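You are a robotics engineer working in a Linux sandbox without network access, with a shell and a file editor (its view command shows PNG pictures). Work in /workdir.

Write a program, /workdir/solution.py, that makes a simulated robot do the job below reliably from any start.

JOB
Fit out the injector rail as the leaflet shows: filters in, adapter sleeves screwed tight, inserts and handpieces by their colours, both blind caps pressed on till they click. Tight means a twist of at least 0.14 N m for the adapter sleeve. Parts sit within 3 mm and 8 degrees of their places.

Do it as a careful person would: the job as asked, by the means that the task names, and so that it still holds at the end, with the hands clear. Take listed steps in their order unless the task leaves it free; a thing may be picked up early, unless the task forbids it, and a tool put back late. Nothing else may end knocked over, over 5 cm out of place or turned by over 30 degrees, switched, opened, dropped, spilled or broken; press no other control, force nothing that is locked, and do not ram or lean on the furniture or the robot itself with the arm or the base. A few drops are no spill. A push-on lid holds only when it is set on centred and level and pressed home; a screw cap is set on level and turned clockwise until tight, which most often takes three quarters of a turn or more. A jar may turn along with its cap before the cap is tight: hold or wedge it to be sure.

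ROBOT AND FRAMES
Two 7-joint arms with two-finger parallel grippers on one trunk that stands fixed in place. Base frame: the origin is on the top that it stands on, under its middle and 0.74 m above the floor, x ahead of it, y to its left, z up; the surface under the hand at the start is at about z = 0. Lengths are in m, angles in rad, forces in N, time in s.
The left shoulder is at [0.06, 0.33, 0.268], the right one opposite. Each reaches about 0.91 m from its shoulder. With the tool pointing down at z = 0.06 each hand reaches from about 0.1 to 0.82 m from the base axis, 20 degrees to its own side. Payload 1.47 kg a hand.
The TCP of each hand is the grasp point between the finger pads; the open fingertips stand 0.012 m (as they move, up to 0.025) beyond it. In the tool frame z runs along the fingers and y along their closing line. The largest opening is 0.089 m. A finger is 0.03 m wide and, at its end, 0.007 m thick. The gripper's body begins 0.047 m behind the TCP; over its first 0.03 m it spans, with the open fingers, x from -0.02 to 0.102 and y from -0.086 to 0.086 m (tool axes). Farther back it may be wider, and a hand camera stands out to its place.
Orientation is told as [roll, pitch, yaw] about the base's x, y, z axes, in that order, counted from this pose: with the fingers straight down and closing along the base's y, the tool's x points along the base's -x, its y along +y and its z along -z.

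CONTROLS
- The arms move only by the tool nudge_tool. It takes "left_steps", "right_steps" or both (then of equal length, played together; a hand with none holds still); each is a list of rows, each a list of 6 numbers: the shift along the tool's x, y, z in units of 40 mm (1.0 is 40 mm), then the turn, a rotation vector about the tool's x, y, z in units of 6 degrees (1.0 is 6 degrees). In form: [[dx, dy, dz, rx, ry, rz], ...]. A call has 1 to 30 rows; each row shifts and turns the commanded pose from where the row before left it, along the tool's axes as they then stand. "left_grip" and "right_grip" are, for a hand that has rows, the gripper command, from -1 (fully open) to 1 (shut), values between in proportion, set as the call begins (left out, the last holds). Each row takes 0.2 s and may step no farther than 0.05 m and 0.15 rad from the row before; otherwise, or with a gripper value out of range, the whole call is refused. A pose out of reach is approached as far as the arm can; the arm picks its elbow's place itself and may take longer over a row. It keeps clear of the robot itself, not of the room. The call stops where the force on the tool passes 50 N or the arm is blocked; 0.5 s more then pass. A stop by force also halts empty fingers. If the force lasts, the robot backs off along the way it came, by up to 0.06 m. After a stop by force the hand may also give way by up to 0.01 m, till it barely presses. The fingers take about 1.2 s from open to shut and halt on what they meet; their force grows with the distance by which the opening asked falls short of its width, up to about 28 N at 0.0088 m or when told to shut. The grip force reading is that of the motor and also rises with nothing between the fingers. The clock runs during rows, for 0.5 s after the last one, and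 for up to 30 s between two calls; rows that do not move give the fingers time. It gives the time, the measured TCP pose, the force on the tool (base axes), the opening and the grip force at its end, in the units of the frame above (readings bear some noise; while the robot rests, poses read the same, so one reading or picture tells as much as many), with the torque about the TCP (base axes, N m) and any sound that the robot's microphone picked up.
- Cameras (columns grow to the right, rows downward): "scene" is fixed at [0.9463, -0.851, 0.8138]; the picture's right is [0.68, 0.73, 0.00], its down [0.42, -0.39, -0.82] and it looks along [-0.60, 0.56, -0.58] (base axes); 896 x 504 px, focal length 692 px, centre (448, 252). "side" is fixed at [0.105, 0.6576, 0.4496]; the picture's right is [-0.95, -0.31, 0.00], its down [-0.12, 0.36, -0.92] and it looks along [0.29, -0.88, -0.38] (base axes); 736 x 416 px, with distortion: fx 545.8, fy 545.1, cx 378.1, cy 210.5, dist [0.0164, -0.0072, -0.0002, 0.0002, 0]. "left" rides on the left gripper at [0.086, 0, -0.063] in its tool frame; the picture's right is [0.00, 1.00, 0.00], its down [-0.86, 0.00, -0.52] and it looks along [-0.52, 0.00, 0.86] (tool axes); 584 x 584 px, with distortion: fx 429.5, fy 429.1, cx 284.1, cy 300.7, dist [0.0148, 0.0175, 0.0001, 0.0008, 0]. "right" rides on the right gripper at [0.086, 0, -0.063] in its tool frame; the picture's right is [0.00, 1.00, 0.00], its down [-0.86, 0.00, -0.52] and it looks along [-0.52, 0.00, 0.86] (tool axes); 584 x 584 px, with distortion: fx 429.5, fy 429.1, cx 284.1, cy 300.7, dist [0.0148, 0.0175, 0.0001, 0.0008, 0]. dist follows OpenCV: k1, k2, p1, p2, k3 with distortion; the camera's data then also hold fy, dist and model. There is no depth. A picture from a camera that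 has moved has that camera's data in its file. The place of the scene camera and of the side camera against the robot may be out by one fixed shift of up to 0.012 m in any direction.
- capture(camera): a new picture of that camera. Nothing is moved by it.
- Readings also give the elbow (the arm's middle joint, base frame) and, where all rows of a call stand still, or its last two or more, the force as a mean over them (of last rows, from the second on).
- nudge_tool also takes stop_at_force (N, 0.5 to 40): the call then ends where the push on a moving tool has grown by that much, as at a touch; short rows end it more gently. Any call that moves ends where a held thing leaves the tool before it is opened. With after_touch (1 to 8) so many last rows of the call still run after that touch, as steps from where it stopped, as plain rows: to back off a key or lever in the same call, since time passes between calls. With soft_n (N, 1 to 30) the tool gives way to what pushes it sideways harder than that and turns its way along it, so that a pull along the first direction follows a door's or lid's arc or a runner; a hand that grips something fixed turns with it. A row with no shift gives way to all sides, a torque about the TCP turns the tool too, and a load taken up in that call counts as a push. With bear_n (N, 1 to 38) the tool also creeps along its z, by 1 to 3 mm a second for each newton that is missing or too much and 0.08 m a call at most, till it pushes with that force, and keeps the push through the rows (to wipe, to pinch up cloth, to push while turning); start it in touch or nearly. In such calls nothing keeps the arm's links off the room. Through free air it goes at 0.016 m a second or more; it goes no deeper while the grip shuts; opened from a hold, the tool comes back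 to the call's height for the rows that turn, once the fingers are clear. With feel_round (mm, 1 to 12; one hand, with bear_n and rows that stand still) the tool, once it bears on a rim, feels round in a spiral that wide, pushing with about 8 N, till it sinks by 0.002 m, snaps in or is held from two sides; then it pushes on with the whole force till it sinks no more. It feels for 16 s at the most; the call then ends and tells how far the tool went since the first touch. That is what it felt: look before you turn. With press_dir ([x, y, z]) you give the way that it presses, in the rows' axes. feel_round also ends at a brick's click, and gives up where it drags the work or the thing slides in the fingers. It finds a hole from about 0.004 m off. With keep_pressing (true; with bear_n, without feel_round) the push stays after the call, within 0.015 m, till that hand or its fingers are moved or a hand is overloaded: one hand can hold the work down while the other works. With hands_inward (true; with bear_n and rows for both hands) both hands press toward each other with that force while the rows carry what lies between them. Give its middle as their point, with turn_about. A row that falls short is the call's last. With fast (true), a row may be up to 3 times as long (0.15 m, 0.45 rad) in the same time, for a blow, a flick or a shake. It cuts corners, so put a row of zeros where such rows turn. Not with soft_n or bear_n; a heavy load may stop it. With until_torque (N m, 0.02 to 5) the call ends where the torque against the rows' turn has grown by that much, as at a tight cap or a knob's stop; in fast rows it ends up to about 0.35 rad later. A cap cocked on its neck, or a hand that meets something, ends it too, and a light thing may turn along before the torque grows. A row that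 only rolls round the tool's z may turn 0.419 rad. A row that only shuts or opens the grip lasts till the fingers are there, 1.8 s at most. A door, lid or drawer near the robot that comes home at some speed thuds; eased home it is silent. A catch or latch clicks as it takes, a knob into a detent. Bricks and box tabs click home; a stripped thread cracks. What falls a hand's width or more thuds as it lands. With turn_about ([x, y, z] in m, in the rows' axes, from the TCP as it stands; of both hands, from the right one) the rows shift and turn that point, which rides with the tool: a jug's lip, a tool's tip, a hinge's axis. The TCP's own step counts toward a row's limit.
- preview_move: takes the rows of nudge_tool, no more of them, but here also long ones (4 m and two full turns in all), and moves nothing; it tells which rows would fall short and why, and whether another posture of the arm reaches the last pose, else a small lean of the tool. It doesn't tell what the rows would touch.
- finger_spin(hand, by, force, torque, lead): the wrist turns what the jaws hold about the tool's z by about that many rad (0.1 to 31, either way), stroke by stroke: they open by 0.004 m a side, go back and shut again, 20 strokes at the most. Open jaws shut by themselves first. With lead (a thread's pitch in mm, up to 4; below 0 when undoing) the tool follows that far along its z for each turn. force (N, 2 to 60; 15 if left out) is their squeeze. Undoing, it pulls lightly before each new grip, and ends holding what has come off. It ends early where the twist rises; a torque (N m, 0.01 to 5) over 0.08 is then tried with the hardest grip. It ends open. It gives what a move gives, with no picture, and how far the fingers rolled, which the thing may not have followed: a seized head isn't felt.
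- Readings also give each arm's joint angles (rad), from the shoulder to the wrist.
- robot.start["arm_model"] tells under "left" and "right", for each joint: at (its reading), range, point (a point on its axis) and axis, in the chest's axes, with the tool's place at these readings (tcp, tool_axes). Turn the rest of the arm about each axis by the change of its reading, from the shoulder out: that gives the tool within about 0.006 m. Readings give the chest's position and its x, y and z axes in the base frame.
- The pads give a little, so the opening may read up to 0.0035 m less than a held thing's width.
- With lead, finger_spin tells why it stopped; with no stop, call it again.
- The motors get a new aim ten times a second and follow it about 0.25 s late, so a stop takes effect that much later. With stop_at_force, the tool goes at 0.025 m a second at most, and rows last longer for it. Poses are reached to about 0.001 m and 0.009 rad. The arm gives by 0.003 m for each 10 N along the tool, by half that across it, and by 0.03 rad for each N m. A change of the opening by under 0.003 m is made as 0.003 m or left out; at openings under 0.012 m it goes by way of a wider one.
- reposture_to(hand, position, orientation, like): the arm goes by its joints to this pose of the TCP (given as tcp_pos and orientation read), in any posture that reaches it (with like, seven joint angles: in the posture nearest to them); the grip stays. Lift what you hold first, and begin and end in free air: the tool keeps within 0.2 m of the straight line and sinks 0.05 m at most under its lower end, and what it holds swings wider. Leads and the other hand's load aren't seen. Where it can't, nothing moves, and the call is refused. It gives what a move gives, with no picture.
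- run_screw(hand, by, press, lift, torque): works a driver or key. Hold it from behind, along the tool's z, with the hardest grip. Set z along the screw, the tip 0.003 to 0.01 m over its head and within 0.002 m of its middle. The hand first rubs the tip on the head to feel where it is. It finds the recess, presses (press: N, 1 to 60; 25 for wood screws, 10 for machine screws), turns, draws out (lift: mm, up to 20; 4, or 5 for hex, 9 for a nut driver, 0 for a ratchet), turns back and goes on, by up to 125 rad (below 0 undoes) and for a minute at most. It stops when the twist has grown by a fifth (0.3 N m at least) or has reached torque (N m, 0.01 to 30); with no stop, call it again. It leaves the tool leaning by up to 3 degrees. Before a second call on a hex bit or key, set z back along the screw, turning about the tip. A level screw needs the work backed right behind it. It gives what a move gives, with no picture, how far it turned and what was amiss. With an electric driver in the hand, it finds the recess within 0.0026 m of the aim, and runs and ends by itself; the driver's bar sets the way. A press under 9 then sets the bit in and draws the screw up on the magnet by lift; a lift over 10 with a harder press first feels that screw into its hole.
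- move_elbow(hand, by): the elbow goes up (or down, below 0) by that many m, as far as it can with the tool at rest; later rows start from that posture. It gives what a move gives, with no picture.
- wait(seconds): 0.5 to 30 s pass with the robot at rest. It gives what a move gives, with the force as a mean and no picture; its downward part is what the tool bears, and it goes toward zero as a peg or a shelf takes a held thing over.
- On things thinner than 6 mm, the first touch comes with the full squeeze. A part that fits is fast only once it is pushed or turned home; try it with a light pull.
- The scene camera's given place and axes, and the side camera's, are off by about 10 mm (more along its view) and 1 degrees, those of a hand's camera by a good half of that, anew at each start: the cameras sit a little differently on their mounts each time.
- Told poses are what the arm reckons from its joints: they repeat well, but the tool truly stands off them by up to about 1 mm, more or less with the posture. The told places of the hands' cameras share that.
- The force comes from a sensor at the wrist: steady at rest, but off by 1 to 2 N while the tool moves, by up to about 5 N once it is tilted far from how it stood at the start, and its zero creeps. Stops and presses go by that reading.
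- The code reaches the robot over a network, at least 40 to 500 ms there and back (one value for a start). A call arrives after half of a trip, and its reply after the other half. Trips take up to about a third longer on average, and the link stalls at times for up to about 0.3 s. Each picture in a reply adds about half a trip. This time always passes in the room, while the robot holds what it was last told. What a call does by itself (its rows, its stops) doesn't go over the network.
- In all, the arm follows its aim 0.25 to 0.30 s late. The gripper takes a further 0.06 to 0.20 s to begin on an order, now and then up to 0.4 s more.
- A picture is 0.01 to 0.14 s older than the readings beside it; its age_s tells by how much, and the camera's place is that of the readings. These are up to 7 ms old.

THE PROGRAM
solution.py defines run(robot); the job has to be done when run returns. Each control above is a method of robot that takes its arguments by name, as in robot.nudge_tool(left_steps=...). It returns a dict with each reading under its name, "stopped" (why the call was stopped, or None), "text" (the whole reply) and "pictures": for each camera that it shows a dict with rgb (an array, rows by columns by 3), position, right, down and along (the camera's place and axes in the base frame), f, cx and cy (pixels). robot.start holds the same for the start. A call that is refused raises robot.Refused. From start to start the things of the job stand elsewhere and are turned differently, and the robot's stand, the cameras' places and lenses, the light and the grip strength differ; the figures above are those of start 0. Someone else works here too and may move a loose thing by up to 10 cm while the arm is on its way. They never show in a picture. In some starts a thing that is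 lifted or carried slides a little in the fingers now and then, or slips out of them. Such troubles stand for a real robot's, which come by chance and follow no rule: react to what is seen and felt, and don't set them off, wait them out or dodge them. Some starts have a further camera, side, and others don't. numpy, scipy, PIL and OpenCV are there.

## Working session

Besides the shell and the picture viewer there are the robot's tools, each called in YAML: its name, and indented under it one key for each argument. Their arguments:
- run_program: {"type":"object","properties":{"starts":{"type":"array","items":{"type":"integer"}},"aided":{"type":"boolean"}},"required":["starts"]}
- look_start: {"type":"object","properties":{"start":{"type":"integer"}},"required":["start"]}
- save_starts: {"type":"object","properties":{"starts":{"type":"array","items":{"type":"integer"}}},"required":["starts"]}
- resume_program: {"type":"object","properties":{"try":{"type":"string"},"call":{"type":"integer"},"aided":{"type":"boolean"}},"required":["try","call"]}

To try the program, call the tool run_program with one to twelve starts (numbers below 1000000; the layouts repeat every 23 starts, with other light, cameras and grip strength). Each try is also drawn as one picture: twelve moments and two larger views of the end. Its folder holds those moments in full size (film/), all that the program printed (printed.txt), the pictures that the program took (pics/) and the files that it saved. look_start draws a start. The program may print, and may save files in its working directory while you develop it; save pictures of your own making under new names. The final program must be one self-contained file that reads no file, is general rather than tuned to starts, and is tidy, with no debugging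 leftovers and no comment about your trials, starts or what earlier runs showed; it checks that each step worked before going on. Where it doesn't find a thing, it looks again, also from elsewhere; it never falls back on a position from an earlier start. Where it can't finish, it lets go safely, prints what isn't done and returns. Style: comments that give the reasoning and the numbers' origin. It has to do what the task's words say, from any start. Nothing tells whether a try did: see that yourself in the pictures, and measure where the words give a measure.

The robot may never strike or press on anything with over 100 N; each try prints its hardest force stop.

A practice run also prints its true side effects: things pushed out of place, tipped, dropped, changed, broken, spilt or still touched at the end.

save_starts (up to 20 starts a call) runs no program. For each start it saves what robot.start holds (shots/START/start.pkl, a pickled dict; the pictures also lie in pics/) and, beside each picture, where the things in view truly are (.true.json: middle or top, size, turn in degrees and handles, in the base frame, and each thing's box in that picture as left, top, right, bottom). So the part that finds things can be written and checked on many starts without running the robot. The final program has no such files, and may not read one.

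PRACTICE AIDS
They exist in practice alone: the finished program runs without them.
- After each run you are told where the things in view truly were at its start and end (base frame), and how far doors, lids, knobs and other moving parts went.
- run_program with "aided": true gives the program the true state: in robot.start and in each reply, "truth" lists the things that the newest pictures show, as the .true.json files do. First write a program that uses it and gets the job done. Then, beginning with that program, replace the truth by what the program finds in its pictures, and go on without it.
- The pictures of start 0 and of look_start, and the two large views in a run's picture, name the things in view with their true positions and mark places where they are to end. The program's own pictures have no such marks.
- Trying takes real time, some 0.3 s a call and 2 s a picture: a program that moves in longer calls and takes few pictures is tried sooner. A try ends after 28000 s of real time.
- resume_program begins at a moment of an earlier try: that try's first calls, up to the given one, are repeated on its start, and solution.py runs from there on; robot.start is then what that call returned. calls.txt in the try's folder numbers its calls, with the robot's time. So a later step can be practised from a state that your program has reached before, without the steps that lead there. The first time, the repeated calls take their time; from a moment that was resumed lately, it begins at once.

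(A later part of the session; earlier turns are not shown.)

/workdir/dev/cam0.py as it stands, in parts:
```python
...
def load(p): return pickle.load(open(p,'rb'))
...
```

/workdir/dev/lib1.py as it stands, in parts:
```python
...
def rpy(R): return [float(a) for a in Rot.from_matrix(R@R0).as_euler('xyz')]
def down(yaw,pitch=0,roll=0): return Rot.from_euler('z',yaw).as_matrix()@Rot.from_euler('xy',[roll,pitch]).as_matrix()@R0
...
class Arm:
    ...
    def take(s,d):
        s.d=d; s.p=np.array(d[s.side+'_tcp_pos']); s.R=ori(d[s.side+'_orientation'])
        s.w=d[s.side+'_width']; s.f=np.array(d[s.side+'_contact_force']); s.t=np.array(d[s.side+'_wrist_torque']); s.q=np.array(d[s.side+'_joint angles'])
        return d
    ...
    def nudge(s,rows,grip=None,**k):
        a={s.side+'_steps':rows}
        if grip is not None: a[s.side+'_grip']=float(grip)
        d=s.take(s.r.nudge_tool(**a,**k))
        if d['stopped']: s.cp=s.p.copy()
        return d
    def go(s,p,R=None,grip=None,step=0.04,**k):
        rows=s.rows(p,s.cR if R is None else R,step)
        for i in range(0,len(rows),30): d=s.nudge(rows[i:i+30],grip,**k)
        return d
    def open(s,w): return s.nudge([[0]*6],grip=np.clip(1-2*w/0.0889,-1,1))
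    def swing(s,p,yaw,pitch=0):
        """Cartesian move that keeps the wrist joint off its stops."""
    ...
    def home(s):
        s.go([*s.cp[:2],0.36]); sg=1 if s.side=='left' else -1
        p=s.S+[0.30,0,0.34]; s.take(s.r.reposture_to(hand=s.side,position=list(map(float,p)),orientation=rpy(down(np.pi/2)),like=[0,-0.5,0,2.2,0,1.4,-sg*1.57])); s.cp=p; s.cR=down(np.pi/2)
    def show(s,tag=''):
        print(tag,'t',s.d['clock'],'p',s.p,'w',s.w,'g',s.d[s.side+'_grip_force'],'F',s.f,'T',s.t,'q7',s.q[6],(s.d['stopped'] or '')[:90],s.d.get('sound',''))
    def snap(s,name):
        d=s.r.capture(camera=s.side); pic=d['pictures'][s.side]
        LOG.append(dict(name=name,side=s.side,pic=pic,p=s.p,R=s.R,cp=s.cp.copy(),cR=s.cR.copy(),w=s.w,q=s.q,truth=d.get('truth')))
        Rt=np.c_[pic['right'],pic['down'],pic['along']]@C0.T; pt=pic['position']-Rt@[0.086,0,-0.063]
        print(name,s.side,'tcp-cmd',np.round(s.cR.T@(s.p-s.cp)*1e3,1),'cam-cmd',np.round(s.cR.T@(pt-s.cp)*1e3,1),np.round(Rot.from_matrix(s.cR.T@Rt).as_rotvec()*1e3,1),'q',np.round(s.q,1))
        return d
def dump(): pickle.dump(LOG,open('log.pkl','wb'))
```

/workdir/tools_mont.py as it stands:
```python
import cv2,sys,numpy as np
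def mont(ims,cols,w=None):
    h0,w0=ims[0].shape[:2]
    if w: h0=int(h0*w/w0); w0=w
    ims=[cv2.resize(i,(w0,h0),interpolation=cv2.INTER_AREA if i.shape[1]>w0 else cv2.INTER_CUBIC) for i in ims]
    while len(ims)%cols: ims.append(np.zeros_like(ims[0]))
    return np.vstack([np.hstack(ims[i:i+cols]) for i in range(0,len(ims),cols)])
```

View /workdir/tmp/m0.png

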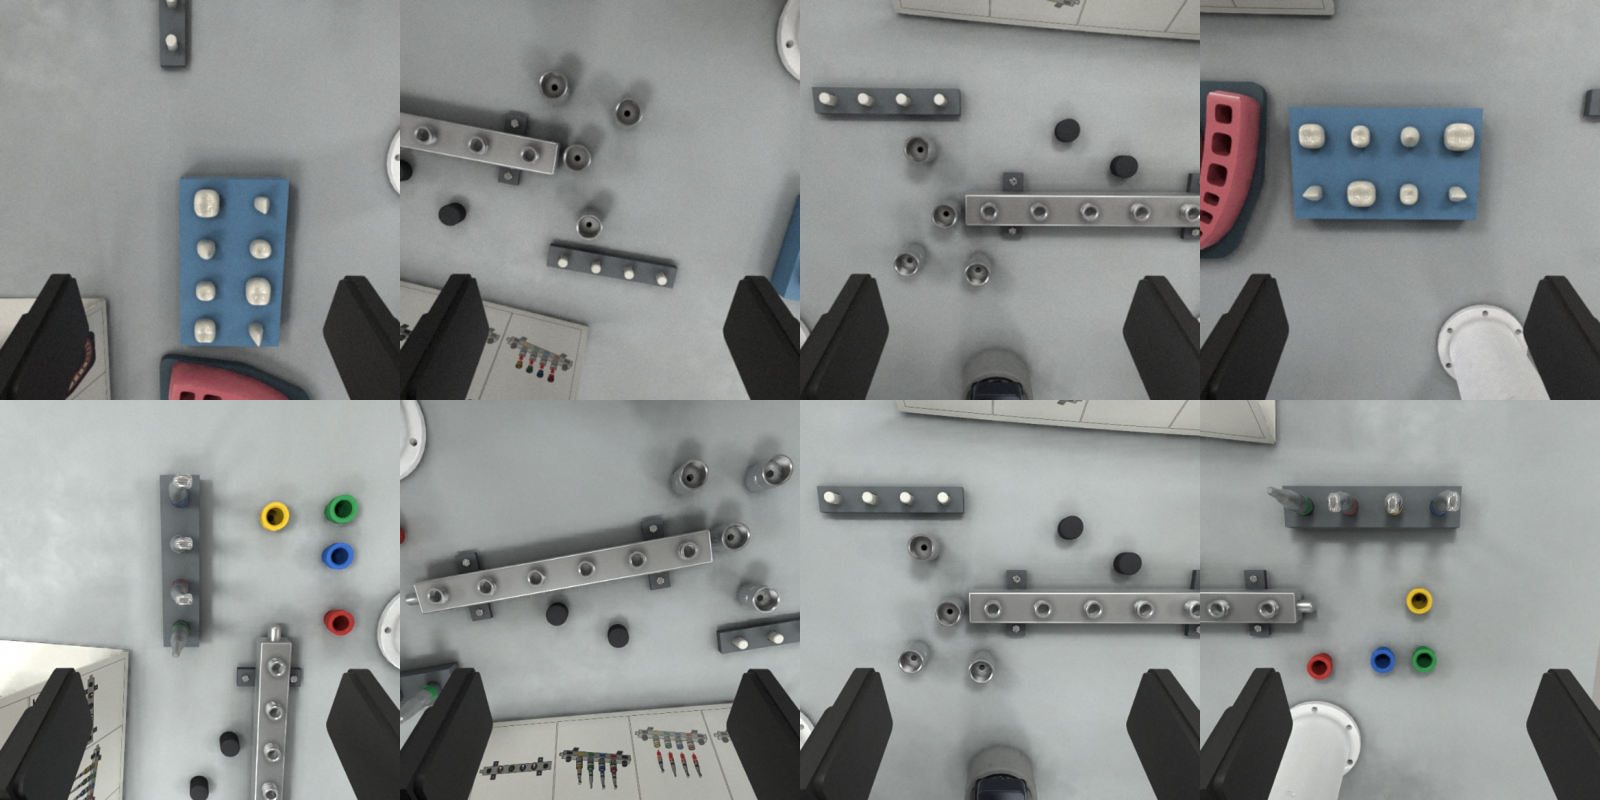

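View /workdir/tmp/m1.png

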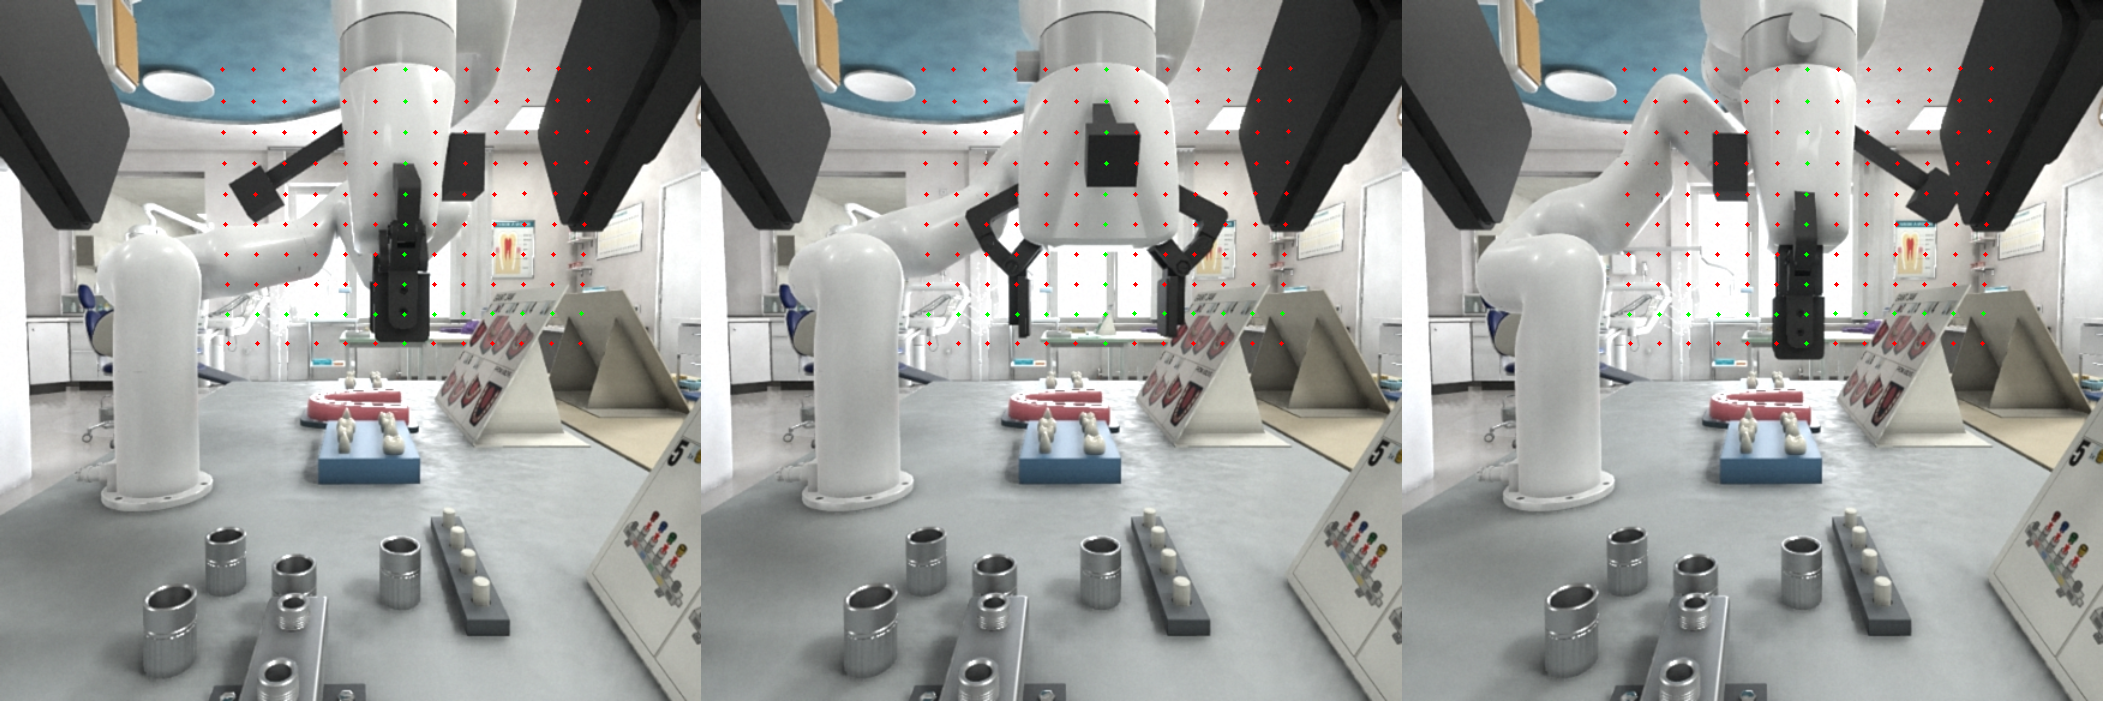

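```bash
cd /workdir; cat >> dev/lib1.py <<'E'
import sys
def quiet(): sys.stdout=open('out.txt','w',buffering=1)
def tip(w): return 0.012+np.sqrt(0.055**2-(w/2-0.009)**2)-0.04204
def repost(A,p,yaw,pit=0):
    az=np.arctan2(p[1]-A.S[1],p[0]-A.S[0]); s=(yaw-az)%(2*np.pi); sg=1 if A.side=='left' else -1
    A.take(A.r.reposture_to(hand=A.side,position=list(map(float,p)),orientation=rpy(down(yaw,pit)),like=[float(-sg*az),-0.2,0,2.4,0,0.9,float(sg*(s-np.pi))])); A.cp=np.array(p,float); A.cR=down(yaw,pit)
def V(*a): return np.array(a,float)
E
cat > dev/e5.py <<'E'
def run(robot):
    quiet()
    L=Arm(robot,'left'); R=Arm(robot,'right'); D=np.radians
    L.home(); R.home(); R.swing(V(0.3,-0.55,0.3),D(90))
    ports=[V(0.2648,-0.1392+0.06*(2.5-k)) for k in range(6)]
    def touch(A,z,f=4,step=0.004):
        A.go([*A.cp[:2],z],step=step,stop_at_force=f); A.show('touch')
    yaw=D(20)
    for k,y in ((1,0.069),(2,0.113),(3,0.157),(4,0.201)):
        L.swing(V(0.395,y,0.11),yaw); L.open(0.03); L.go([0.395,y,0.08]); L.snap('f_hover')
        L.go([0.395,y,0.0205+0.025]); L.open(0.0); L.show('grip'); L.snap('f_grip')
        L.go([0.395,y,0.11]); L.snap('f_lift'); L.swing(V(*ports[k],0.11),yaw); L.go([*ports[k],0.095]); L.snap('f_port')
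        touch(L,0.072); L.snap('f_in'); L.open(0.025); L.go([*ports[k],0.11]); L.snap('f_done')
    for k,(x,y) in ((1,(0.338,0.093)),(2,(0.197,0.113))):
        L.swing(V(x,y,0.13),D(20)); L.open(0.05); L.go([x,y,0.09]); L.snap('s_hover')
        L.go([x,y,0.028+0.0245]); L.open(0); L.show('grip'); L.snap('s_grip'); L.go([x,y,0.14]); L.snap('s_lift'); L.take(robot.wait(seconds=0.5)); L.show('weight')
        repost(L,V(*ports[k],0.16),D(200) if k==1 else D(20)); L.go([*ports[k],0.115]); L.snap('s_port'); touch(L,0.08); 
        if k==1:
            for i in range(11):
                L.nudge([[0,0,0,0,0,1.5]]*2,bear_n=4,until_torque=0.2); L.show('turn')
                if L.d['stopped']: break
            print(L.d['text']); L.cp=L.p.copy(); L.cR=L.R.copy()
        L.snap('s_on')
        for i in range(2):
            L.take(robot.finger_spin(hand='left',by=12.0,force=15,torque=0.2,lead=1.5)); L.show('spin'); print([l for l in L.d['text'].split('\n') if not l.startswith(('left_','right_','chest'))])
        L.cp=L.p.copy(); L.cR=L.R.copy(); L.open(0.05); L.go([*L.cp[:2],0.14]); L.snap('s_done')
    dump()
E
cat dev/lib1.py dev/e5.py > solution.py
```

```text
(no output)
```

run_program:
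  starts: [0]

```text
start 0: the program ran to its end; ended at 316 s after 124 calls; force stops 0; side effects: none; picture: runs/007_start0/film.png
truly, at the start (base frame, m): ceramic filter middle [0.395, 0.201, 0.016], turned -90.0 degrees; red insert middle [0.183, -0.343, 0.013], turned -77.0 degrees; red-banded handpiece middle [0.382, -0.389, 0.063], turned -180.0 degrees; ceramic filter middle [0.395, 0.157, 0.016], turned -90.0 degrees; blue insert middle [0.192, -0.426, 0.013], turned -68.0 degrees; blue-banded handpiece middle [0.382, -0.493, 0.066], turned 180.0 degrees; ceramic filter middle [0.395, 0.113, 0.016], turned -90.0 degrees; green insert middle [0.194, -0.481, 0.013], turned -95.0 degrees; green-banded handpiece middle [0.385, -0.337, 0.066], turned -180.0 degrees; ceramic filter middle [0.395, 0.069, 0.016], turned -90.0 degrees; yellow insert middle [0.272, -0.473, 0.013], turned -80.0 degrees; yellow-banded handpiece middle [0.382, -0.441, 0.06], turned -180.0 degrees; adapter sleeve middle [0.259, 0.065, 0.022], turned -127.0 degrees; adapter sleeve middle [0.197, 0.113, 0.022], turned -116.0 degrees; adapter sleeve middle [0.184, 0.025, 0.022], turned -63.0 degrees; adapter sleeve middle [0.338, 0.093, 0.022], turned -74.0 degrees
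truly, at the end (base frame, m): ceramic filter middle [0.264, -0.23, 0.046], turned -90.0 degrees; red insert middle [0.183, -0.343, 0.013], turned -77.0 degrees; red-banded handpiece middle [0.382, -0.389, 0.063], turned -180.0 degrees; ceramic filter middle [0.265, -0.17, 0.046], turned -90.0 degrees; blue insert middle [0.192, -0.426, 0.013], turned -68.0 degrees; blue-banded handpiece middle [0.382, -0.493, 0.066], turned 180.0 degrees; ceramic filter middle [0.264, -0.11, 0.046], turned -90.0 degrees; green insert middle [0.194, -0.481, 0.013], turned -95.0 degrees; green-banded handpiece middle [0.385, -0.337, 0.066], turned -180.0 degrees; ceramic filter middle [0.265, -0.05, 0.046], turned -90.0 degrees; yellow insert middle [0.272, -0.473, 0.013], turned -80.0 degrees; yellow-banded handpiece middle [0.382, -0.441, 0.06], turned -180.0 degrees; adapter sleeve middle [0.259, 0.065, 0.022], turned -127.0 degrees; adapter sleeve middle [0.265, -0.11, 0.056], turned -114.0 degrees; adapter sleeve middle [0.184, 0.025, 0.022], turned -63.0 degrees; adapter sleeve middle [0.265, -0.05, 0.056], turned 73.0 degrees
```

```bash
cd /workdir; grep -v "tcp-cmd\|^left_\|^right_\|^chest" runs/007_start0/out.txt | cut -c1-420
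```

```text
grip t 20.6 p [0.3948 0.0689 0.0452] w 0.0121 g 27.9 F [0.1 0.  0. ] T [0.   0.01 0.01] q7 -2.086  
touch t 28.0 p [ 0.2649 -0.0494  0.075 ] w 0.0121 g 28.0 F [0.  0.1 0.4] T [0.   0.01 0.01] q7 -1.651 stopped in row 6 (left hand): the force on the tool changed by as much as was asked; the c 
grip t 38.7 p [0.3947 0.1138 0.0452] w 0.0121 g 27.7 F [0. 0. 0.] T [-0.01  0.    0.01] q7 -2.183  
touch t 47.0 p [ 0.2648 -0.1093  0.075 ] w 0.0121 g 27.9 F [-0.1  0.3  0.4] T [-0.01 -0.02  0.  ] q7 -1.522 stopped in row 6 (left hand): the force on the tool changed by as much as was asked; the c 
grip t 57.8 p [0.3945 0.1577 0.0451] w 0.0121 g 27.2 F [0.  0.2 0.3] T [-0.03  0.01  0.01] q7 -2.302  
touch t 66.3 p [ 0.2645 -0.1688  0.075 ] w 0.0121 g 27.6 F [-0.1 -0.2  0.4] T [-0.01 -0.01  0.01] q7 -1.431 stopped in row 6 (left hand): the force on the tool changed by as much as was asked; the c 
grip t 78.0 p [0.3949 0.201  0.046 ] w 0.0121 g 27.6 F [ 0.   0.  -0.1] T [0.   0.01 0.01] q7 -2.424  
touch t 87.1 p [ 0.2648 -0.2295  0.0758] w 0.0121 g 28.0 F [0.1 0.  0.7] T [0.01 0.01 0.01] q7 -1.374 stopped in row 6 (left hand): the force on the tool changed by as much as was asked; the c 
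grip t 100.8 p [0.3373 0.0936 0.0519] w 0.032 g 27.8 F [-0.1  0.3  0.1] T [-0.07 -0.03  0.01] q7 -2.086  
weight t 104.0 p [0.3373 0.0928 0.1401] w 0.032 g 27.9 F [-0.2  0.2 -0.6] T [-0.02 -0.02  0.  ] q7 -2.169  
touch t 112.6 p [ 0.2651 -0.0497  0.0969] w 0.032 g 28.0 F [-0.1  0.6 -0.9] T [-0.04  0.02  0.02] q7 1.452 stopped in row 7 (left hand): the force on the tool changed by as much as was asked; the c 
turn t 113.8 p [ 0.2653 -0.0498  0.0933] w 0.032 g 28.2 F [-0.3  0.1 -0.5] T [-0.02 -0.04  0.01] q7 1.14  
turn t 115.0 p [ 0.2648 -0.0493  0.0904] w 0.032 g 28.0 F [-0.5  1.8  0.5] T [0.   0.   0.02] q7 0.829  
turn t 116.1 p [ 0.2648 -0.0494  0.0904] w 0.032 g 28.2 F [-1.4  3.2  4.4] T [0.03 0.05 0.05] q7 0.518  
turn t 117.3 p [ 0.2648 -0.0494  0.0903] w 0.032 g 27.5 F [-1.3  1.9  2.5] T [-0.03  0.04  0.04] q7 0.209  
turn t 118.4 p [ 0.2647 -0.0493  0.0902] w 0.032 g 27.5 F [-1.1  1.4  2.6] T [0.04 0.   0.04] q7 -0.101  
turn t 119.6 p [ 0.2647 -0.0494  0.0901] w 0.032 g 27.3 F [-0.8  1.6  2.6] T [ 0.05 -0.02  0.04] q7 -0.415  
turn t 120.7 p [ 0.2647 -0.0494  0.09  ] w 0.032 g 27.6 F [-1.1  1.6  2.6] T [ 0.04 -0.02  0.03] q7 -0.719  
turn t 121.9 p [ 0.2646 -0.0493  0.0899] w 0.0316 g 28.2 F [-0.8  1.3  2.7] T [0.08 0.13 0.03] q7 -1.035  
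turn t 123.0 p [ 0.2646 -0.0494  0.0899] w 0.0316 g 27.7 F [-1.1  1.8  2.9] T [-0.01  0.01  0.03] q7 -1.342  
turn t 124.2 p [ 0.2646 -0.0494  0.0899] w 0.0316 g 27.6 F [-0.6  1.8  2.7] T [0.01 0.04 0.04] q7 -1.653  
turn t 125.4 p [ 0.2646 -0.0494  0.0898] w 0.0316 g 28.2 F [-0.6  2.   3. ] T [0.01 0.02 0.04] q7 -1.967  
clock: 125.4
left joints allow a turn about the tool's z of: [1.047, -5.061]
spin t 176.7 p [ 0.2649 -0.0495  0.0874] w 0.048 g 0.1 F [ 0.1  0.2 -0.1] T [-0.02  0.01  0.  ] q7 -1.384  
['clock: 176.7', 'fingers rolled: 12.008', 'strokes: 5']
spin t 203.7 p [ 0.2649 -0.0498  0.0863] w 0.0476 g 0.1 F [ 0.1  0.  -0.1] T [0.01 0.   0.  ] q7 -1.03 the twist at the wrist rose to the torque asked for 
['clock: 203.7', 'fingers rolled: 3.735', 'strokes: 4', 'stopped: the twist at the wrist rose to the torque asked for']
grip t 214.3 p [0.1975 0.1143 0.0532] w 0.0308 g 27.9 F [0.  0.4 0. ] T [0.   0.01 0.01] q7 -2.091  
weight t 217.7 p [0.1974 0.1144 0.1403] w 0.0308 g 27.8 F [ 0.1  0.  -0.7] T [0.   0.01 0.  ] q7 -2.1  
touch t 223.5 p [ 0.2651 -0.1092  0.0921] w 0.0308 g 28.3 F [ 0.2 -0.1  0.3] T [0.01 0.02 0.01] q7 -1.653 stopped in row 8 (left hand): the force on the tool changed by as much as was asked; the c 
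spin t 275.1 p [ 0.2649 -0.1095  0.0894] w 0.0472 g 0.2 F [ 0.2  0.3 -0.4] T [-0.05  0.03  0.01] q7 -0.995  
['clock: 275.1', 'fingers rolled: 12.008', 'strokes: 5']
spin t 313.4 p [ 0.265  -0.1088  0.0889] w 0.0472 g 0.1 F [ 0.1 -0.2 -0.4] T [0.03 0.02 0.01] q7 -0.463 the twist at the wrist rose to the torque asked for 
['clock: 313.4', 'fingers rolled: 6.772', 'strokes: 5', 'stopped: the twist at the wrist rose to the torque asked for']
```

```bash
cd /workdir; tail -3 runs/007_start0/calls.txt; cat > dev/e6.py <<'E'
def run(robot):
    quiet()
    L=Arm(robot,'left'); R=Arm(robot,'right'); D=np.radians
    ports=[V(0.2648,-0.1392+0.06*(2.5-k)) for k in range(6)]
    def extra(A):
        e=[l for l in A.d['text'].split('\n') if not l.startswith(('left','right','chest','clock','stopped'))]
        if e: print(e,[k for k in A.d if not k.startswith(('left','right','chest'))])
    def touch(A,z,f=4,step=0.004):
        A.go([*A.cp[:2],z],step=step,stop_at_force=f); A.show('touch'); extra(A)
    def bear(A,f,n=5,**k):
        A.nudge([[0]*6]*n,bear_n=f,**k); A.show(f'bear{f}'); extra(A); A.cp=A.p.copy()
    for k,(x,y),yaw in ((3,(0.184,0.025),110),(4,(0.259,0.065),0)):
        L.swing(V(x,y,0.14),D(yaw)); L.open(0.05); L.go([x,y,0.09]); L.snap('s_hover')
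        L.go([x,y,0.028+0.0245]); L.open(0); L.show('grip'); L.go([x,y,0.16]); L.snap('s_lift')
        repost(L,V(*ports[k],0.17),D(20)); L.go([*ports[k],0.115]); L.snap('s_port'); touch(L,0.08); bear(L,6)
        L.take(robot.finger_spin(hand='left',by=30.0,force=15,torque=0.22,lead=1.5)); L.show('spin'); extra(L)
        L.cp=L.p.copy(); L.cR=L.R.copy(); L.open(0.05); L.go([*L.cp[:2],0.14]); L.snap('s_done')
    for k,(x,y) in ((0,(0.3614,-0.0844)),(5,(0.3176,-0.1584))):
        repost(L,V(x,y,0.18),D(100 if k==0 else 180)); L.open(0.045); L.go([x,y,0.07]); L.snap('c_hover')
        L.go([x,y,0.005+0.0245]); L.open(0); L.show('grip'); L.go([x,y,0.14]); L.snap('c_lift')
        repost(L,V(*ports[k],0.18),D(10)); L.go([*ports[k],0.095]); L.snap('c_port'); touch(L,0.05)
        for f in (8,16,24,32): bear(L,f)
        L.snap('c_on'); L.open(0.045); L.go([*ports[k],0.095]); L.open(0.0); L.go([*ports[k],0.085]); touch(L,0.06); bear(L,35,8); L.go([*ports[k],0.14]); L.open(0.06); L.snap('c_done')
    repost(L,V(0.30,0.12,0.2),D(90)); L.swing(V(0.30,0.12,0.16),D(-70),D(-45))
    for k,(x,y),tilt in ((1,(0.183,-0.343),-15),(2,(0.192,-0.426),-8),(3,(0.194,-0.481),0),(4,(0.272,-0.473),0)):
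        az=np.arctan2(y+0.33,x-0.06); yaw=az+np.pi+(-0.35 if k==1 else 0); Rt=down(yaw,D(tilt)); back=-Rt[:,2]*0.0245
        repost(R,V(x+0.06,y,0.2),yaw,D(tilt)); R.open(0.05); R.go(V(x,y,0.06)+back); R.snap('i_hover')
        R.go(V(x,y,0.017)+back); R.open(0); R.show('grip'); R.go(V(x,y,0.1)+back); R.snap('i_lift'); R.go(V(x+0.06,y,0.2))
        repost(R,V(*ports[k],0.22),D(180),D(tilt)); back=-R.cR[:,2]*0.0245; R.go(V(*ports[k],0.108)+back); R.snap('i_port'); touch(R,0.09)
        for f in (8,16,24): bear(R,f)
        L.snap('side'); R.open(0.05); R.go([*R.cp[:2],0.18]); R.snap('i_done')
    for k,y in ((1,-0.389),(2,-0.493),(3,-0.337),(4,-0.441)):
        x=0.385; repost(R,V(x,y,0.24),D(-25 if k in(2,4) else 25) if 0 else D(155)); R.open(0.036); R.go([x,y,0.16]); R.snap('h_hover')
        touch(R,0.058+0.025,4,0.01); R.open(0); R.show('grip'); R.snap('h_grip'); R.go([x,y,0.13],stop_at_force=20); R.show('pull'); R.go([x,y,0.29]); R.snap('h_lift')
        R.swing(V(*ports[k],0.29),D(155)); R.go([*ports[k],0.18]); R.snap('h_port'); touch(R,0.12)
        for f in (8,16): bear(R,f)
        L.snap('side'); R.open(0.036); R.go([*R.cp[:2],0.28]); R.snap('h_done')
    repost(R,V(0.35,-0.45,0.3),D(180)); L.snap('side')
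    dump()
E
cat dev/lib1.py dev/e6.py > solution.py
```

```text
122 314.9 s nudge_tool
123 316.1 s nudge_tool
124 316.3 s capture
```

resume_program:
  try: "007_start0"
  call: 123

```text
start 0: the program ran to its end; ended at 808 s after 250 calls; force stops 1, the hardest at 50 N; side effects: none; picture: runs/008_start0/film.png
truly, at the start (base frame, m): ceramic filter middle [0.395, 0.201, 0.016], turned -90.0 degrees; red insert middle [0.183, -0.343, 0.013], turned -77.0 degrees; red-banded handpiece middle [0.382, -0.389, 0.063], turned -180.0 degrees; ceramic filter middle [0.395, 0.157, 0.016], turned -90.0 degrees; blue insert middle [0.192, -0.426, 0.013], turned -68.0 degrees; blue-banded handpiece middle [0.382, -0.493, 0.066], turned 180.0 degrees; ceramic filter middle [0.395, 0.113, 0.016], turned -90.0 degrees; green insert middle [0.194, -0.481, 0.013], turned -95.0 degrees; green-banded handpiece middle [0.385, -0.337, 0.066], turned -180.0 degrees; ceramic filter middle [0.395, 0.069, 0.016], turned -90.0 degrees; yellow insert middle [0.272, -0.473, 0.013], turned -80.0 degrees; yellow-banded handpiece middle [0.382, -0.441, 0.06], turned -180.0 degrees; adapter sleeve middle [0.259, 0.065, 0.022], turned -127.0 degrees; adapter sleeve middle [0.197, 0.113, 0.022], turned -116.0 degrees; adapter sleeve middle [0.184, 0.025, 0.022], turned -63.0 degrees; adapter sleeve middle [0.338, 0.093, 0.022], turned -74.0 degrees
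truly, at the end (base frame, m): ceramic filter middle [0.264, -0.23, 0.046], turned -90.0 degrees; red insert middle [0.265, -0.049, 0.076], turned -47.0 degrees; red-banded handpiece middle [0.261, -0.049, 0.122], turned -180.0 degrees; ceramic filter middle [0.265, -0.17, 0.046], turned -90.0 degrees; blue insert middle [0.265, -0.109, 0.076], turned -33.0 degrees; blue-banded handpiece middle [0.262, -0.109, 0.125], turned -180.0 degrees; ceramic filter middle [0.264, -0.11, 0.046], turned -90.0 degrees; green insert middle [0.265, -0.169, 0.076], turned -44.0 degrees; green-banded handpiece middle [0.265, -0.169, 0.126], turned -180.0 degrees; ceramic filter middle [0.265, -0.05, 0.046], turned -90.0 degrees; yellow insert middle [0.265, -0.229, 0.076], turned -45.0 degrees; yellow-banded handpiece middle [0.262, -0.229, 0.12], turned -180.0 degrees; adapter sleeve middle [0.265, -0.23, 0.056], turned -24.0 degrees; adapter sleeve middle [0.265, -0.11, 0.056], turned -114.0 degrees; adapter sleeve middle [0.265, -0.17, 0.056], turned -38.0 degrees; adapter sleeve middle [0.265, -0.05, 0.056], turned 73.0 degrees
```

```bash
cd /workdir; ls runs; grep -v "tcp-cmd\|^left_\|^right_\|^chest" runs/008_start0/out.txt | sed 's/stopped in row.*//; s/ q7.*//; s/ T \[.*//' | cut -c1-250
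```

```text
003_start0
004_start0
005_start0
006_start0
007_start0
008_start0
grip t 324.4 p [0.1839 0.0255 0.0532] w 0.0316 g 28.1 F [ 0.1  0.1 -0.2]
touch t 332.5 p [ 0.2648 -0.1693  0.092 ] w 0.0316 g 28.4 F [-0.1  0.3  0. ]
bear6 t 334.2 p [ 0.2648 -0.1693  0.092 ] w 0.0316 g 28.1 F [-1.2  3.4  5.8]
spin t 398.2 p [ 0.2643 -0.1692  0.089 ] w 0.0472 g 0.1 F [ 0.2  0.  -0.5]
['fingers rolled: 16.93', 'strokes: 6'] ['stopped', 'text', 'clock', 'fingers rolled', 'strokes', 'pictures']
grip t 408.8 p [0.2595 0.066  0.0571] w 0.0316 g 27.8 F [-1.   0.2  3.9]
touch t 416.3 p [ 0.2648 -0.2293  0.0959] w 0.0312 g 28.0 F [ 0.7 -0.3  0.3]
['stops so far: 1, the hardest at 50 N'] ['stopped', 'text', 'clock', 'stops so far', '
bear6 t 418.1 p [ 0.2648 -0.2294  0.0959] w 0.0312 g 27.4 F [-0.6  2.9  5.1]
['stops so far: 1, the hardest at 50 N'] ['stopped', 'text', 'clock', 'stops so far', 'pictures']
spin t 482.8 p [ 0.2651 -0.2294  0.0924] w 0.0472 g 0.0 F [ 0.1  0.1 -0.3]
['stops so far: 1, the hardest at 50 N', 'fingers rolled: 17.279', 'strokes: 7'] ['stopped', 'text', 'clock', 'stops so far', 'fingers rolled', 'strokes', 'pictures']
grip t 494.9 p [ 0.3613 -0.0842  0.0297] w 0.0199 g 27.7 F [-0.2  0.   0.1]
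touch t 503.8 p [0.2646 0.0107 0.0648] w 0.0277 g 27.5 F [0.1 0.3 0.7]
['stops so far: 1, the hardest at 50 N'] ['stopped', 'text', 'clock', 'stops so far', '
bear8 t 505.6 p [0.2651 0.0103 0.0646] w 0.0277 g 27.8 F [-0.4  1.6  6.4]
['stops so far: 1, the hardest at 50 N'] ['stopped', 'text', 'clock', 'stops so far', 'pictures']
bear16 t 507.3 p [0.2651 0.0108 0.063 ] w 0.0277 g 28.3 F [-2.7  5.5 14. ]
['heard: snap', 'stops so far: 1, the hardest at 50 N'] ['stopped', 'text', 'clock', 'heard', 'stops so far', 'pictures']
bear24 t 509.1 p [0.2654 0.0107 0.0587] w 0.0277 g 28.7 F [-4.4  8.  23.6]
['stops so far: 1, the hardest at 50 N'] ['stopped', 'text', 'clock', 'stops so far', 'pictures']
bear32 t 510.9 p [0.2655 0.0107 0.0587] w 0.0277 g 28.1 F [-6.3 11.1 31.4]
['stops so far: 1, the hardest at 50 N'] ['stopped', 'text', 'clock', 'stops so far', 'pictures']
touch t 517.8 p [0.2642 0.0107 0.0782] w 0.0 g 22.0 F [-0.9  1.5  2.9]
['stops so far: 1, the hardest at 50 N'] ['stopped', 'text', 'clock', 'stops so far', '
bear35 t 520.1 p [0.264  0.0105 0.078 ] w 0.0 g 22.1 F [-9.3 14.5 34.3]
['stops so far: 1, the hardest at 50 N'] ['stopped', 'text', 'clock', 'stops so far', 'pictures']
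grip t 533.7 p [ 0.3175 -0.1582  0.0295] w 0.0199 g 28.0 F [0.  0.1 0. ]
touch t 544.7 p [ 0.2647 -0.2897  0.0645] w 0.0277 g 28.1 F [0.3 0.4 0.5]
['stops so far: 1, the hardest at 50 N'] ['stopped', 'text', 'clock', 'stops so far', '
bear8 t 546.5 p [ 0.2647 -0.2899  0.0644] w 0.0277 g 28.0 F [-1.7  3.8  7.5]
['stops so far: 1, the hardest at 50 N'] ['stopped', 'text', 'clock', 'stops so far', 'pictures']
bear16 t 548.2 p [ 0.2648 -0.29    0.0642] w 0.0277 g 27.8 F [-3.9  9.9 16.7]
['stops so far: 1, the hardest at 50 N'] ['stopped', 'text', 'clock', 'stops so far', 'pictures']
bear24 t 550.0 p [ 0.2651 -0.2901  0.0611] w 0.0277 g 27.8 F [-5.1 15.6 24.2]
['stops so far: 1, the hardest at 50 N'] ['stopped', 'text', 'clock', 'stops so far', 'pictures']
bear32 t 551.8 p [ 0.2651 -0.2893  0.0587] w 0.0277 g 27.3 F [-6.8 20.6 32.3]
['heard: snap', 'stops so far: 1, the hardest at 50 N'] ['stopped', 'text', 'clock', 'heard', 'stops so far', 'pictures']
touch t 559.0 p [ 0.2643 -0.2894  0.0745] w 0.0277 g 27.5 F [0.4 0.8 0.1]
['stops so far: 1, the hardest at 50 N'] ['stopped', 'text', 'clock', 'stops so far', '
bear35 t 561.4 p [ 0.2655 -0.2894  0.0604] w 0.0277 g 27.9 F [-4.2 16.2 26.7]
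['stops so far: 1, the hardest at 50 N'] ['stopped', 'text', 'clock', 'stops so far', 'pictures']
grip t 582.5 p [ 0.1886 -0.3457  0.0414] w 0.0183 g 27.7 F [-0.6  0.3  3. ]
touch t 591.8 p [ 0.272  -0.0494  0.1038] w 0.0183 g 27.9 F [ 0.  -0.3  1.2]
['stops so far: 1, the hardest at 50 N'] ['stopped', 'text', 'clock', 'stops so far', '
bear8 t 593.5 p [ 0.2719 -0.049   0.1034] w 0.0187 g 27.6 F [-0.1 -3.   7.9]
['stops so far: 1, the hardest at 50 N'] ['stopped', 'text', 'clock', 'stops so far', 'pictures']
bear16 t 595.3 p [ 0.2717 -0.0494  0.1029] w 0.0308 g 27.7 F [ 0.2 -7.3 16.6]
['stops so far: 1, the hardest at 50 N'] ['stopped', 'text', 'clock', 'stops so far', 'pictures']
bear24 t 597.1 p [ 0.2717 -0.0495  0.1026] w 0.0312 g 27.6 F [ -1.  -10.5  24.5]
['stops so far: 1, the hardest at 50 N'] ['stopped', 'text', 'clock', 'stops so far', 'pictures']
grip t 609.1 p [ 0.1949 -0.4286  0.0421] w 0.0187 g 28.3 F [-0.4 -0.1  3.8]
touch t 618.6 p [ 0.268  -0.1092  0.1044] w 0.0304 g 28.9 F [-0.1  0.2  0.5]
['stops so far: 1, the hardest at 50 N'] ['stopped', 'text', 'clock', 'stops so far', '
bear8 t 620.4 p [ 0.268  -0.1095  0.1042] w 0.032 g 27.9 F [-0.1 -4.4  5.8]
['stops so far: 1, the hardest at 50 N'] ['stopped', 'text', 'clock', 'stops so far', 'pictures']
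bear16 t 622.1 p [ 0.2681 -0.1095  0.1041] w 0.032 g 27.7 F [-3.1 -6.7 17.9]
['stops so far: 1, the hardest at 50 N'] ['stopped', 'text', 'clock', 'stops so far', 'pictures']
bear24 t 623.9 p [ 0.2684 -0.1094  0.1017] w 0.032 g 27.4 F [ -2.8 -10.6  22.9]
['stops so far: 1, the hardest at 50 N'] ['stopped', 'text', 'clock', 'stops so far', 'pictures']
grip t 635.8 p [ 0.1942 -0.4812  0.0422] w 0.0183 g 28.4 F [-0.5  0.7  3.8]
touch t 645.4 p [ 0.2652 -0.169   0.105 ] w 0.0293 g 28.3 F [ 1.  -1.1  0.9]
['stops so far: 1, the hardest at 50 N'] ['stopped', 'text', 'clock', 'stops so far', '
bear8 t 647.2 p [ 0.2654 -0.1694  0.1048] w 0.0308 g 28.0 F [ 0.4 -4.7  6.4]
['stops so far: 1, the hardest at 50 N'] ['stopped', 'text', 'clock', 'stops so far', 'pictures']
bear16 t 649.0 p [ 0.2656 -0.1694  0.1047] w 0.0308 g 28.0 F [-3.1 -8.4 16.6]
['stops so far: 1, the hardest at 50 N'] ['stopped', 'text', 'clock', 'stops so far', 'pictures']
bear24 t 650.7 p [ 0.2658 -0.1693  0.1041] w 0.0308 g 28.2 F [ -6.5 -10.2  23.9]
['stops so far: 1, the hardest at 50 N'] ['stopped', 'text', 'clock', 'stops so far', 'pictures']
grip t 662.1 p [ 0.2721 -0.4732  0.0422] w 0.0183 g 27.7 F [-0.7  1.4  3.8]
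touch t 671.3 p [ 0.2651 -0.2288  0.1049] w 0.0293 g 28.4 F [-0.2 -0.7  0.9]
['stops so far: 1, the hardest at 50 N'] ['stopped', 'text', 'clock', 'stops so far', '
bear8 t 673.1 p [ 0.2651 -0.2296  0.1045] w 0.0308 g 28.0 F [-3.1 -1.9  6.5]
['stops so far: 1, the hardest at 50 N'] ['stopped', 'text', 'clock', 'stops so far', 'pictures']
bear16 t 674.9 p [ 0.2652 -0.2296  0.1045] w 0.0308 g 27.9 F [-4.5 -6.7 14. ]
['stops so far: 1, the hardest at 50 N'] ['stopped', 'text', 'clock', 'stops so far', 'pictures']
bear24 t 676.6 p [ 0.2656 -0.2294  0.1037] w 0.0308 g 28.6 F [-9.3 -9.2 24.1]
['stops so far: 1, the hardest at 50 N'] ['stopped', 'text', 'clock', 'stops so far', 'pictures']
touch t 689.1 p [ 0.3843 -0.3891  0.0827] w 0.0359 g 0.2 F [-0.6  0.1  0.2]
['stops so far: 1, the hardest at 50 N'] ['stopped', 'text', 'clock', 'stops so far', 'pictures']
grip t 690.7 p [ 0.3845 -0.3891  0.0829] w 0.0172 g 28.1 F [-0.6  0.2  0.3]
pull t 693.6 p [ 0.3848 -0.3892  0.1305] w 0.0172 g 27.6 F [-0.3  0.  -0.3]
touch t 704.8 p [ 0.2645 -0.0491  0.1426] w 0.0172 g 28.0 F [ 0.  -0.1  0.9]
['stops so far: 1, the hardest at 50 N'] ['stopped', 'text', 'clock', 'stops so far', '
bear8 t 706.5 p [ 0.2648 -0.0489  0.1426] w 0.0172 g 28.1 F [-2.1 -2.5  8.2]
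['stops so far: 1, the hardest at 50 N'] ['stopped', 'text', 'clock', 'stops so far', 'pictures']
bear16 t 708.3 p [ 0.2658 -0.0479  0.1426] w 0.0172 g 27.7 F [-2.5 -2.9 15.9]
['stops so far: 1, the hardest at 50 N'] ['stopped', 'text', 'clock', 'stops so far', 'pictures']
touch t 720.8 p [ 0.3854 -0.4932  0.0827] w 0.0363 g 0.0 F [-0.6  0.1  0.5]
['stops so far: 1, the hardest at 50 N'] ['stopped', 'text', 'clock', 'stops so far', 'pictures']
grip t 722.4 p [ 0.3854 -0.4932  0.0828] w 0.0175 g 28.0 F [-0.4  0.2  0.7]
pull t 725.3 p [ 0.3845 -0.4931  0.1302] w 0.0175 g 28.4 F [-0.4  0.  -0.5]
touch t 737.1 p [ 0.265  -0.1102  0.1426] w 0.0175 g 27.5 F [-0.8 -0.1  1.5]
['stops so far: 1, the hardest at 50 N'] ['stopped', 'text', 'clock', 'stops so far', '
bear8 t 738.9 p [ 0.2652 -0.11    0.1426] w 0.0175 g 27.9 F [-2.4 -1.6  6.2]
['stops so far: 1, the hardest at 50 N'] ['stopped', 'text', 'clock', 'stops so far', 'pictures']
bear16 t 740.6 p [ 0.2662 -0.1085  0.1412] w 0.0175 g 27.5 F [-2.4 -3.5 13.9]
['stops so far: 1, the hardest at 50 N'] ['stopped', 'text', 'clock', 'stops so far', 'pictures']
touch t 752.8 p [ 0.3846 -0.3371  0.0831] w 0.0355 g 0.0 F [-0.7 -0.1  0.7]
['stops so far: 1, the hardest at 50 N'] ['stopped', 'text', 'clock', 'stops so far', 'pictures']
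grip t 754.3 p [ 0.3845 -0.3371  0.0831] w 0.0175 g 27.9 F [-0.6 -0.1  0.8]
pull t 757.3 p [ 0.3845 -0.3371  0.1301] w 0.0175 g 27.5 F [-0.3  0.   0.2]
touch t 766.9 p [ 0.2644 -0.1694  0.1432] w 0.0175 g 28.4 F [-0.7 -0.1  1.4]
['stops so far: 1, the hardest at 50 N'] ['stopped', 'text', 'clock', 'stops so far', '
bear8 t 768.7 p [ 0.2649 -0.169   0.1431] w 0.0175 g 27.2 F [-2.2 -1.8  6.2]
['stops so far: 1, the hardest at 50 N'] ['stopped', 'text', 'clock', 'stops so far', 'pictures']
bear16 t 770.4 p [ 0.2659 -0.1682  0.1427] w 0.0175 g 27.9 F [-4.2 -2.9 14.4]
['stops so far: 1, the hardest at 50 N'] ['stopped', 'text', 'clock', 'stops so far', 'pictures']
touch t 782.9 p [ 0.3849 -0.4407  0.0825] w 0.0355 g 0.2 F [-0.7  0.1  0.4]
['stops so far: 1, the hardest at 50 N'] ['stopped', 'text', 'clock', 'stops so far', 'pictures']
grip t 784.5 p [ 0.385  -0.4407  0.0834] w 0.0168 g 28.2 F [-0.6  0.4  0.7]
pull t 787.4 p [ 0.3847 -0.4409  0.1306] w 0.0168 g 28.4 F [-0.6 -0.1 -0.3]
touch t 797.6 p [ 0.2655 -0.2293  0.1433] w 0.0168 g 28.5 F [-0.4 -0.3  1.2]
['stops so far: 1, the hardest at 50 N'] ['stopped', 'text', 'clock', 'stops so far', '
bear8 t 799.4 p [ 0.2654 -0.2291  0.1433] w 0.0168 g 27.9 F [-1.3 -1.2  7.3]
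['stops so far: 1, the hardest at 50 N'] ['stopped', 'text', 'clock', 'stops so far', 'pictures']
bear16 t 801.1 p [ 0.266  -0.2288  0.1429] w 0.0168 g 28.2 F [-3.3 -4.8 15.5]
['stops so far: 1, the hardest at 50 N'] ['stopped', 'text', 'clock', 'stops so far', 'pictures']
```

```bash
cd /workdir; grep "c_on\|c_done\|i_done\|h_done\|s_done" runs/008_start0/out.txt | cut -c1-60; python3 - <<'E'
import sys; sys.path.insert(0,'dev')
from cam0 import *
G=load('runs/007_start0/log.pkl')+load('runs/008_start0/log.pkl')
def g(n,i): return [x for x in G if x['name']==n][i]['pic']['rgb'][...,::-1]
cv2.imwrite('tmp/m0.png',mont([g(*a)[150:,75:509] for a in [('f_port',0),('f_done',0),('s_port',1),('s_done',1),('c_port',0),('c_done',1),('i_port',0),('i_port',3),('h_grip',0),('h_port',1)]],5,390))
cv2.imwrite('tmp/m1.png',mont([g('side',6)[::-1,::-1],g('side',-1)[::-1,::-1]],2,700))
E
```

```text
s_done left tcp-cmd [-0.3 -0.5 -0.4] cam-cmd [-0.6 -1.1  0. 
s_done left tcp-cmd [0.8 0.4 0.9] cam-cmd [ 0.5 -0.5  0.3] [
c_on left tcp-cmd [0. 0. 0.] cam-cmd [-0.4 -0.9  0. ] [-1.8 
c_done left tcp-cmd [-0.1  0.5 14.2] cam-cmd [-0.2 -0.3 14.1
c_on left tcp-cmd [0. 0. 0.] cam-cmd [ 0.1 -1.   0.1] [-1.7 
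c_done left tcp-cmd [ 1.3  0.8 16.9] cam-cmd [ 1.3  0.1 17.1
i_done right tcp-cmd [-0.9  0.2 11.2] cam-cmd [-0.8  0.2 11.
i_done right tcp-cmd [-0.8 -0.3  8.7] cam-cmd [-0.3  0.1  9.
i_done right tcp-cmd [-1.2 -0.2  9.2] cam-cmd [-0.9  0.5  8.
i_done right tcp-cmd [-0.8  0.3  9.8] cam-cmd [-0.3  0.6  9.
h_done right tcp-cmd [0.1 2.4 6.4] cam-cmd [0.4 2.3 6.3] [-0
h_done right tcp-cmd [-1.2  1.7  5.5] cam-cmd [-0.6  1.6  5.
h_done right tcp-cmd [-0.1  1.5  6.1] cam-cmd [0.2 1.7 6.2] 
h_done right tcp-cmd [-1.3  1.3  7.1] cam-cmd [-0.8  1.2  6.
```

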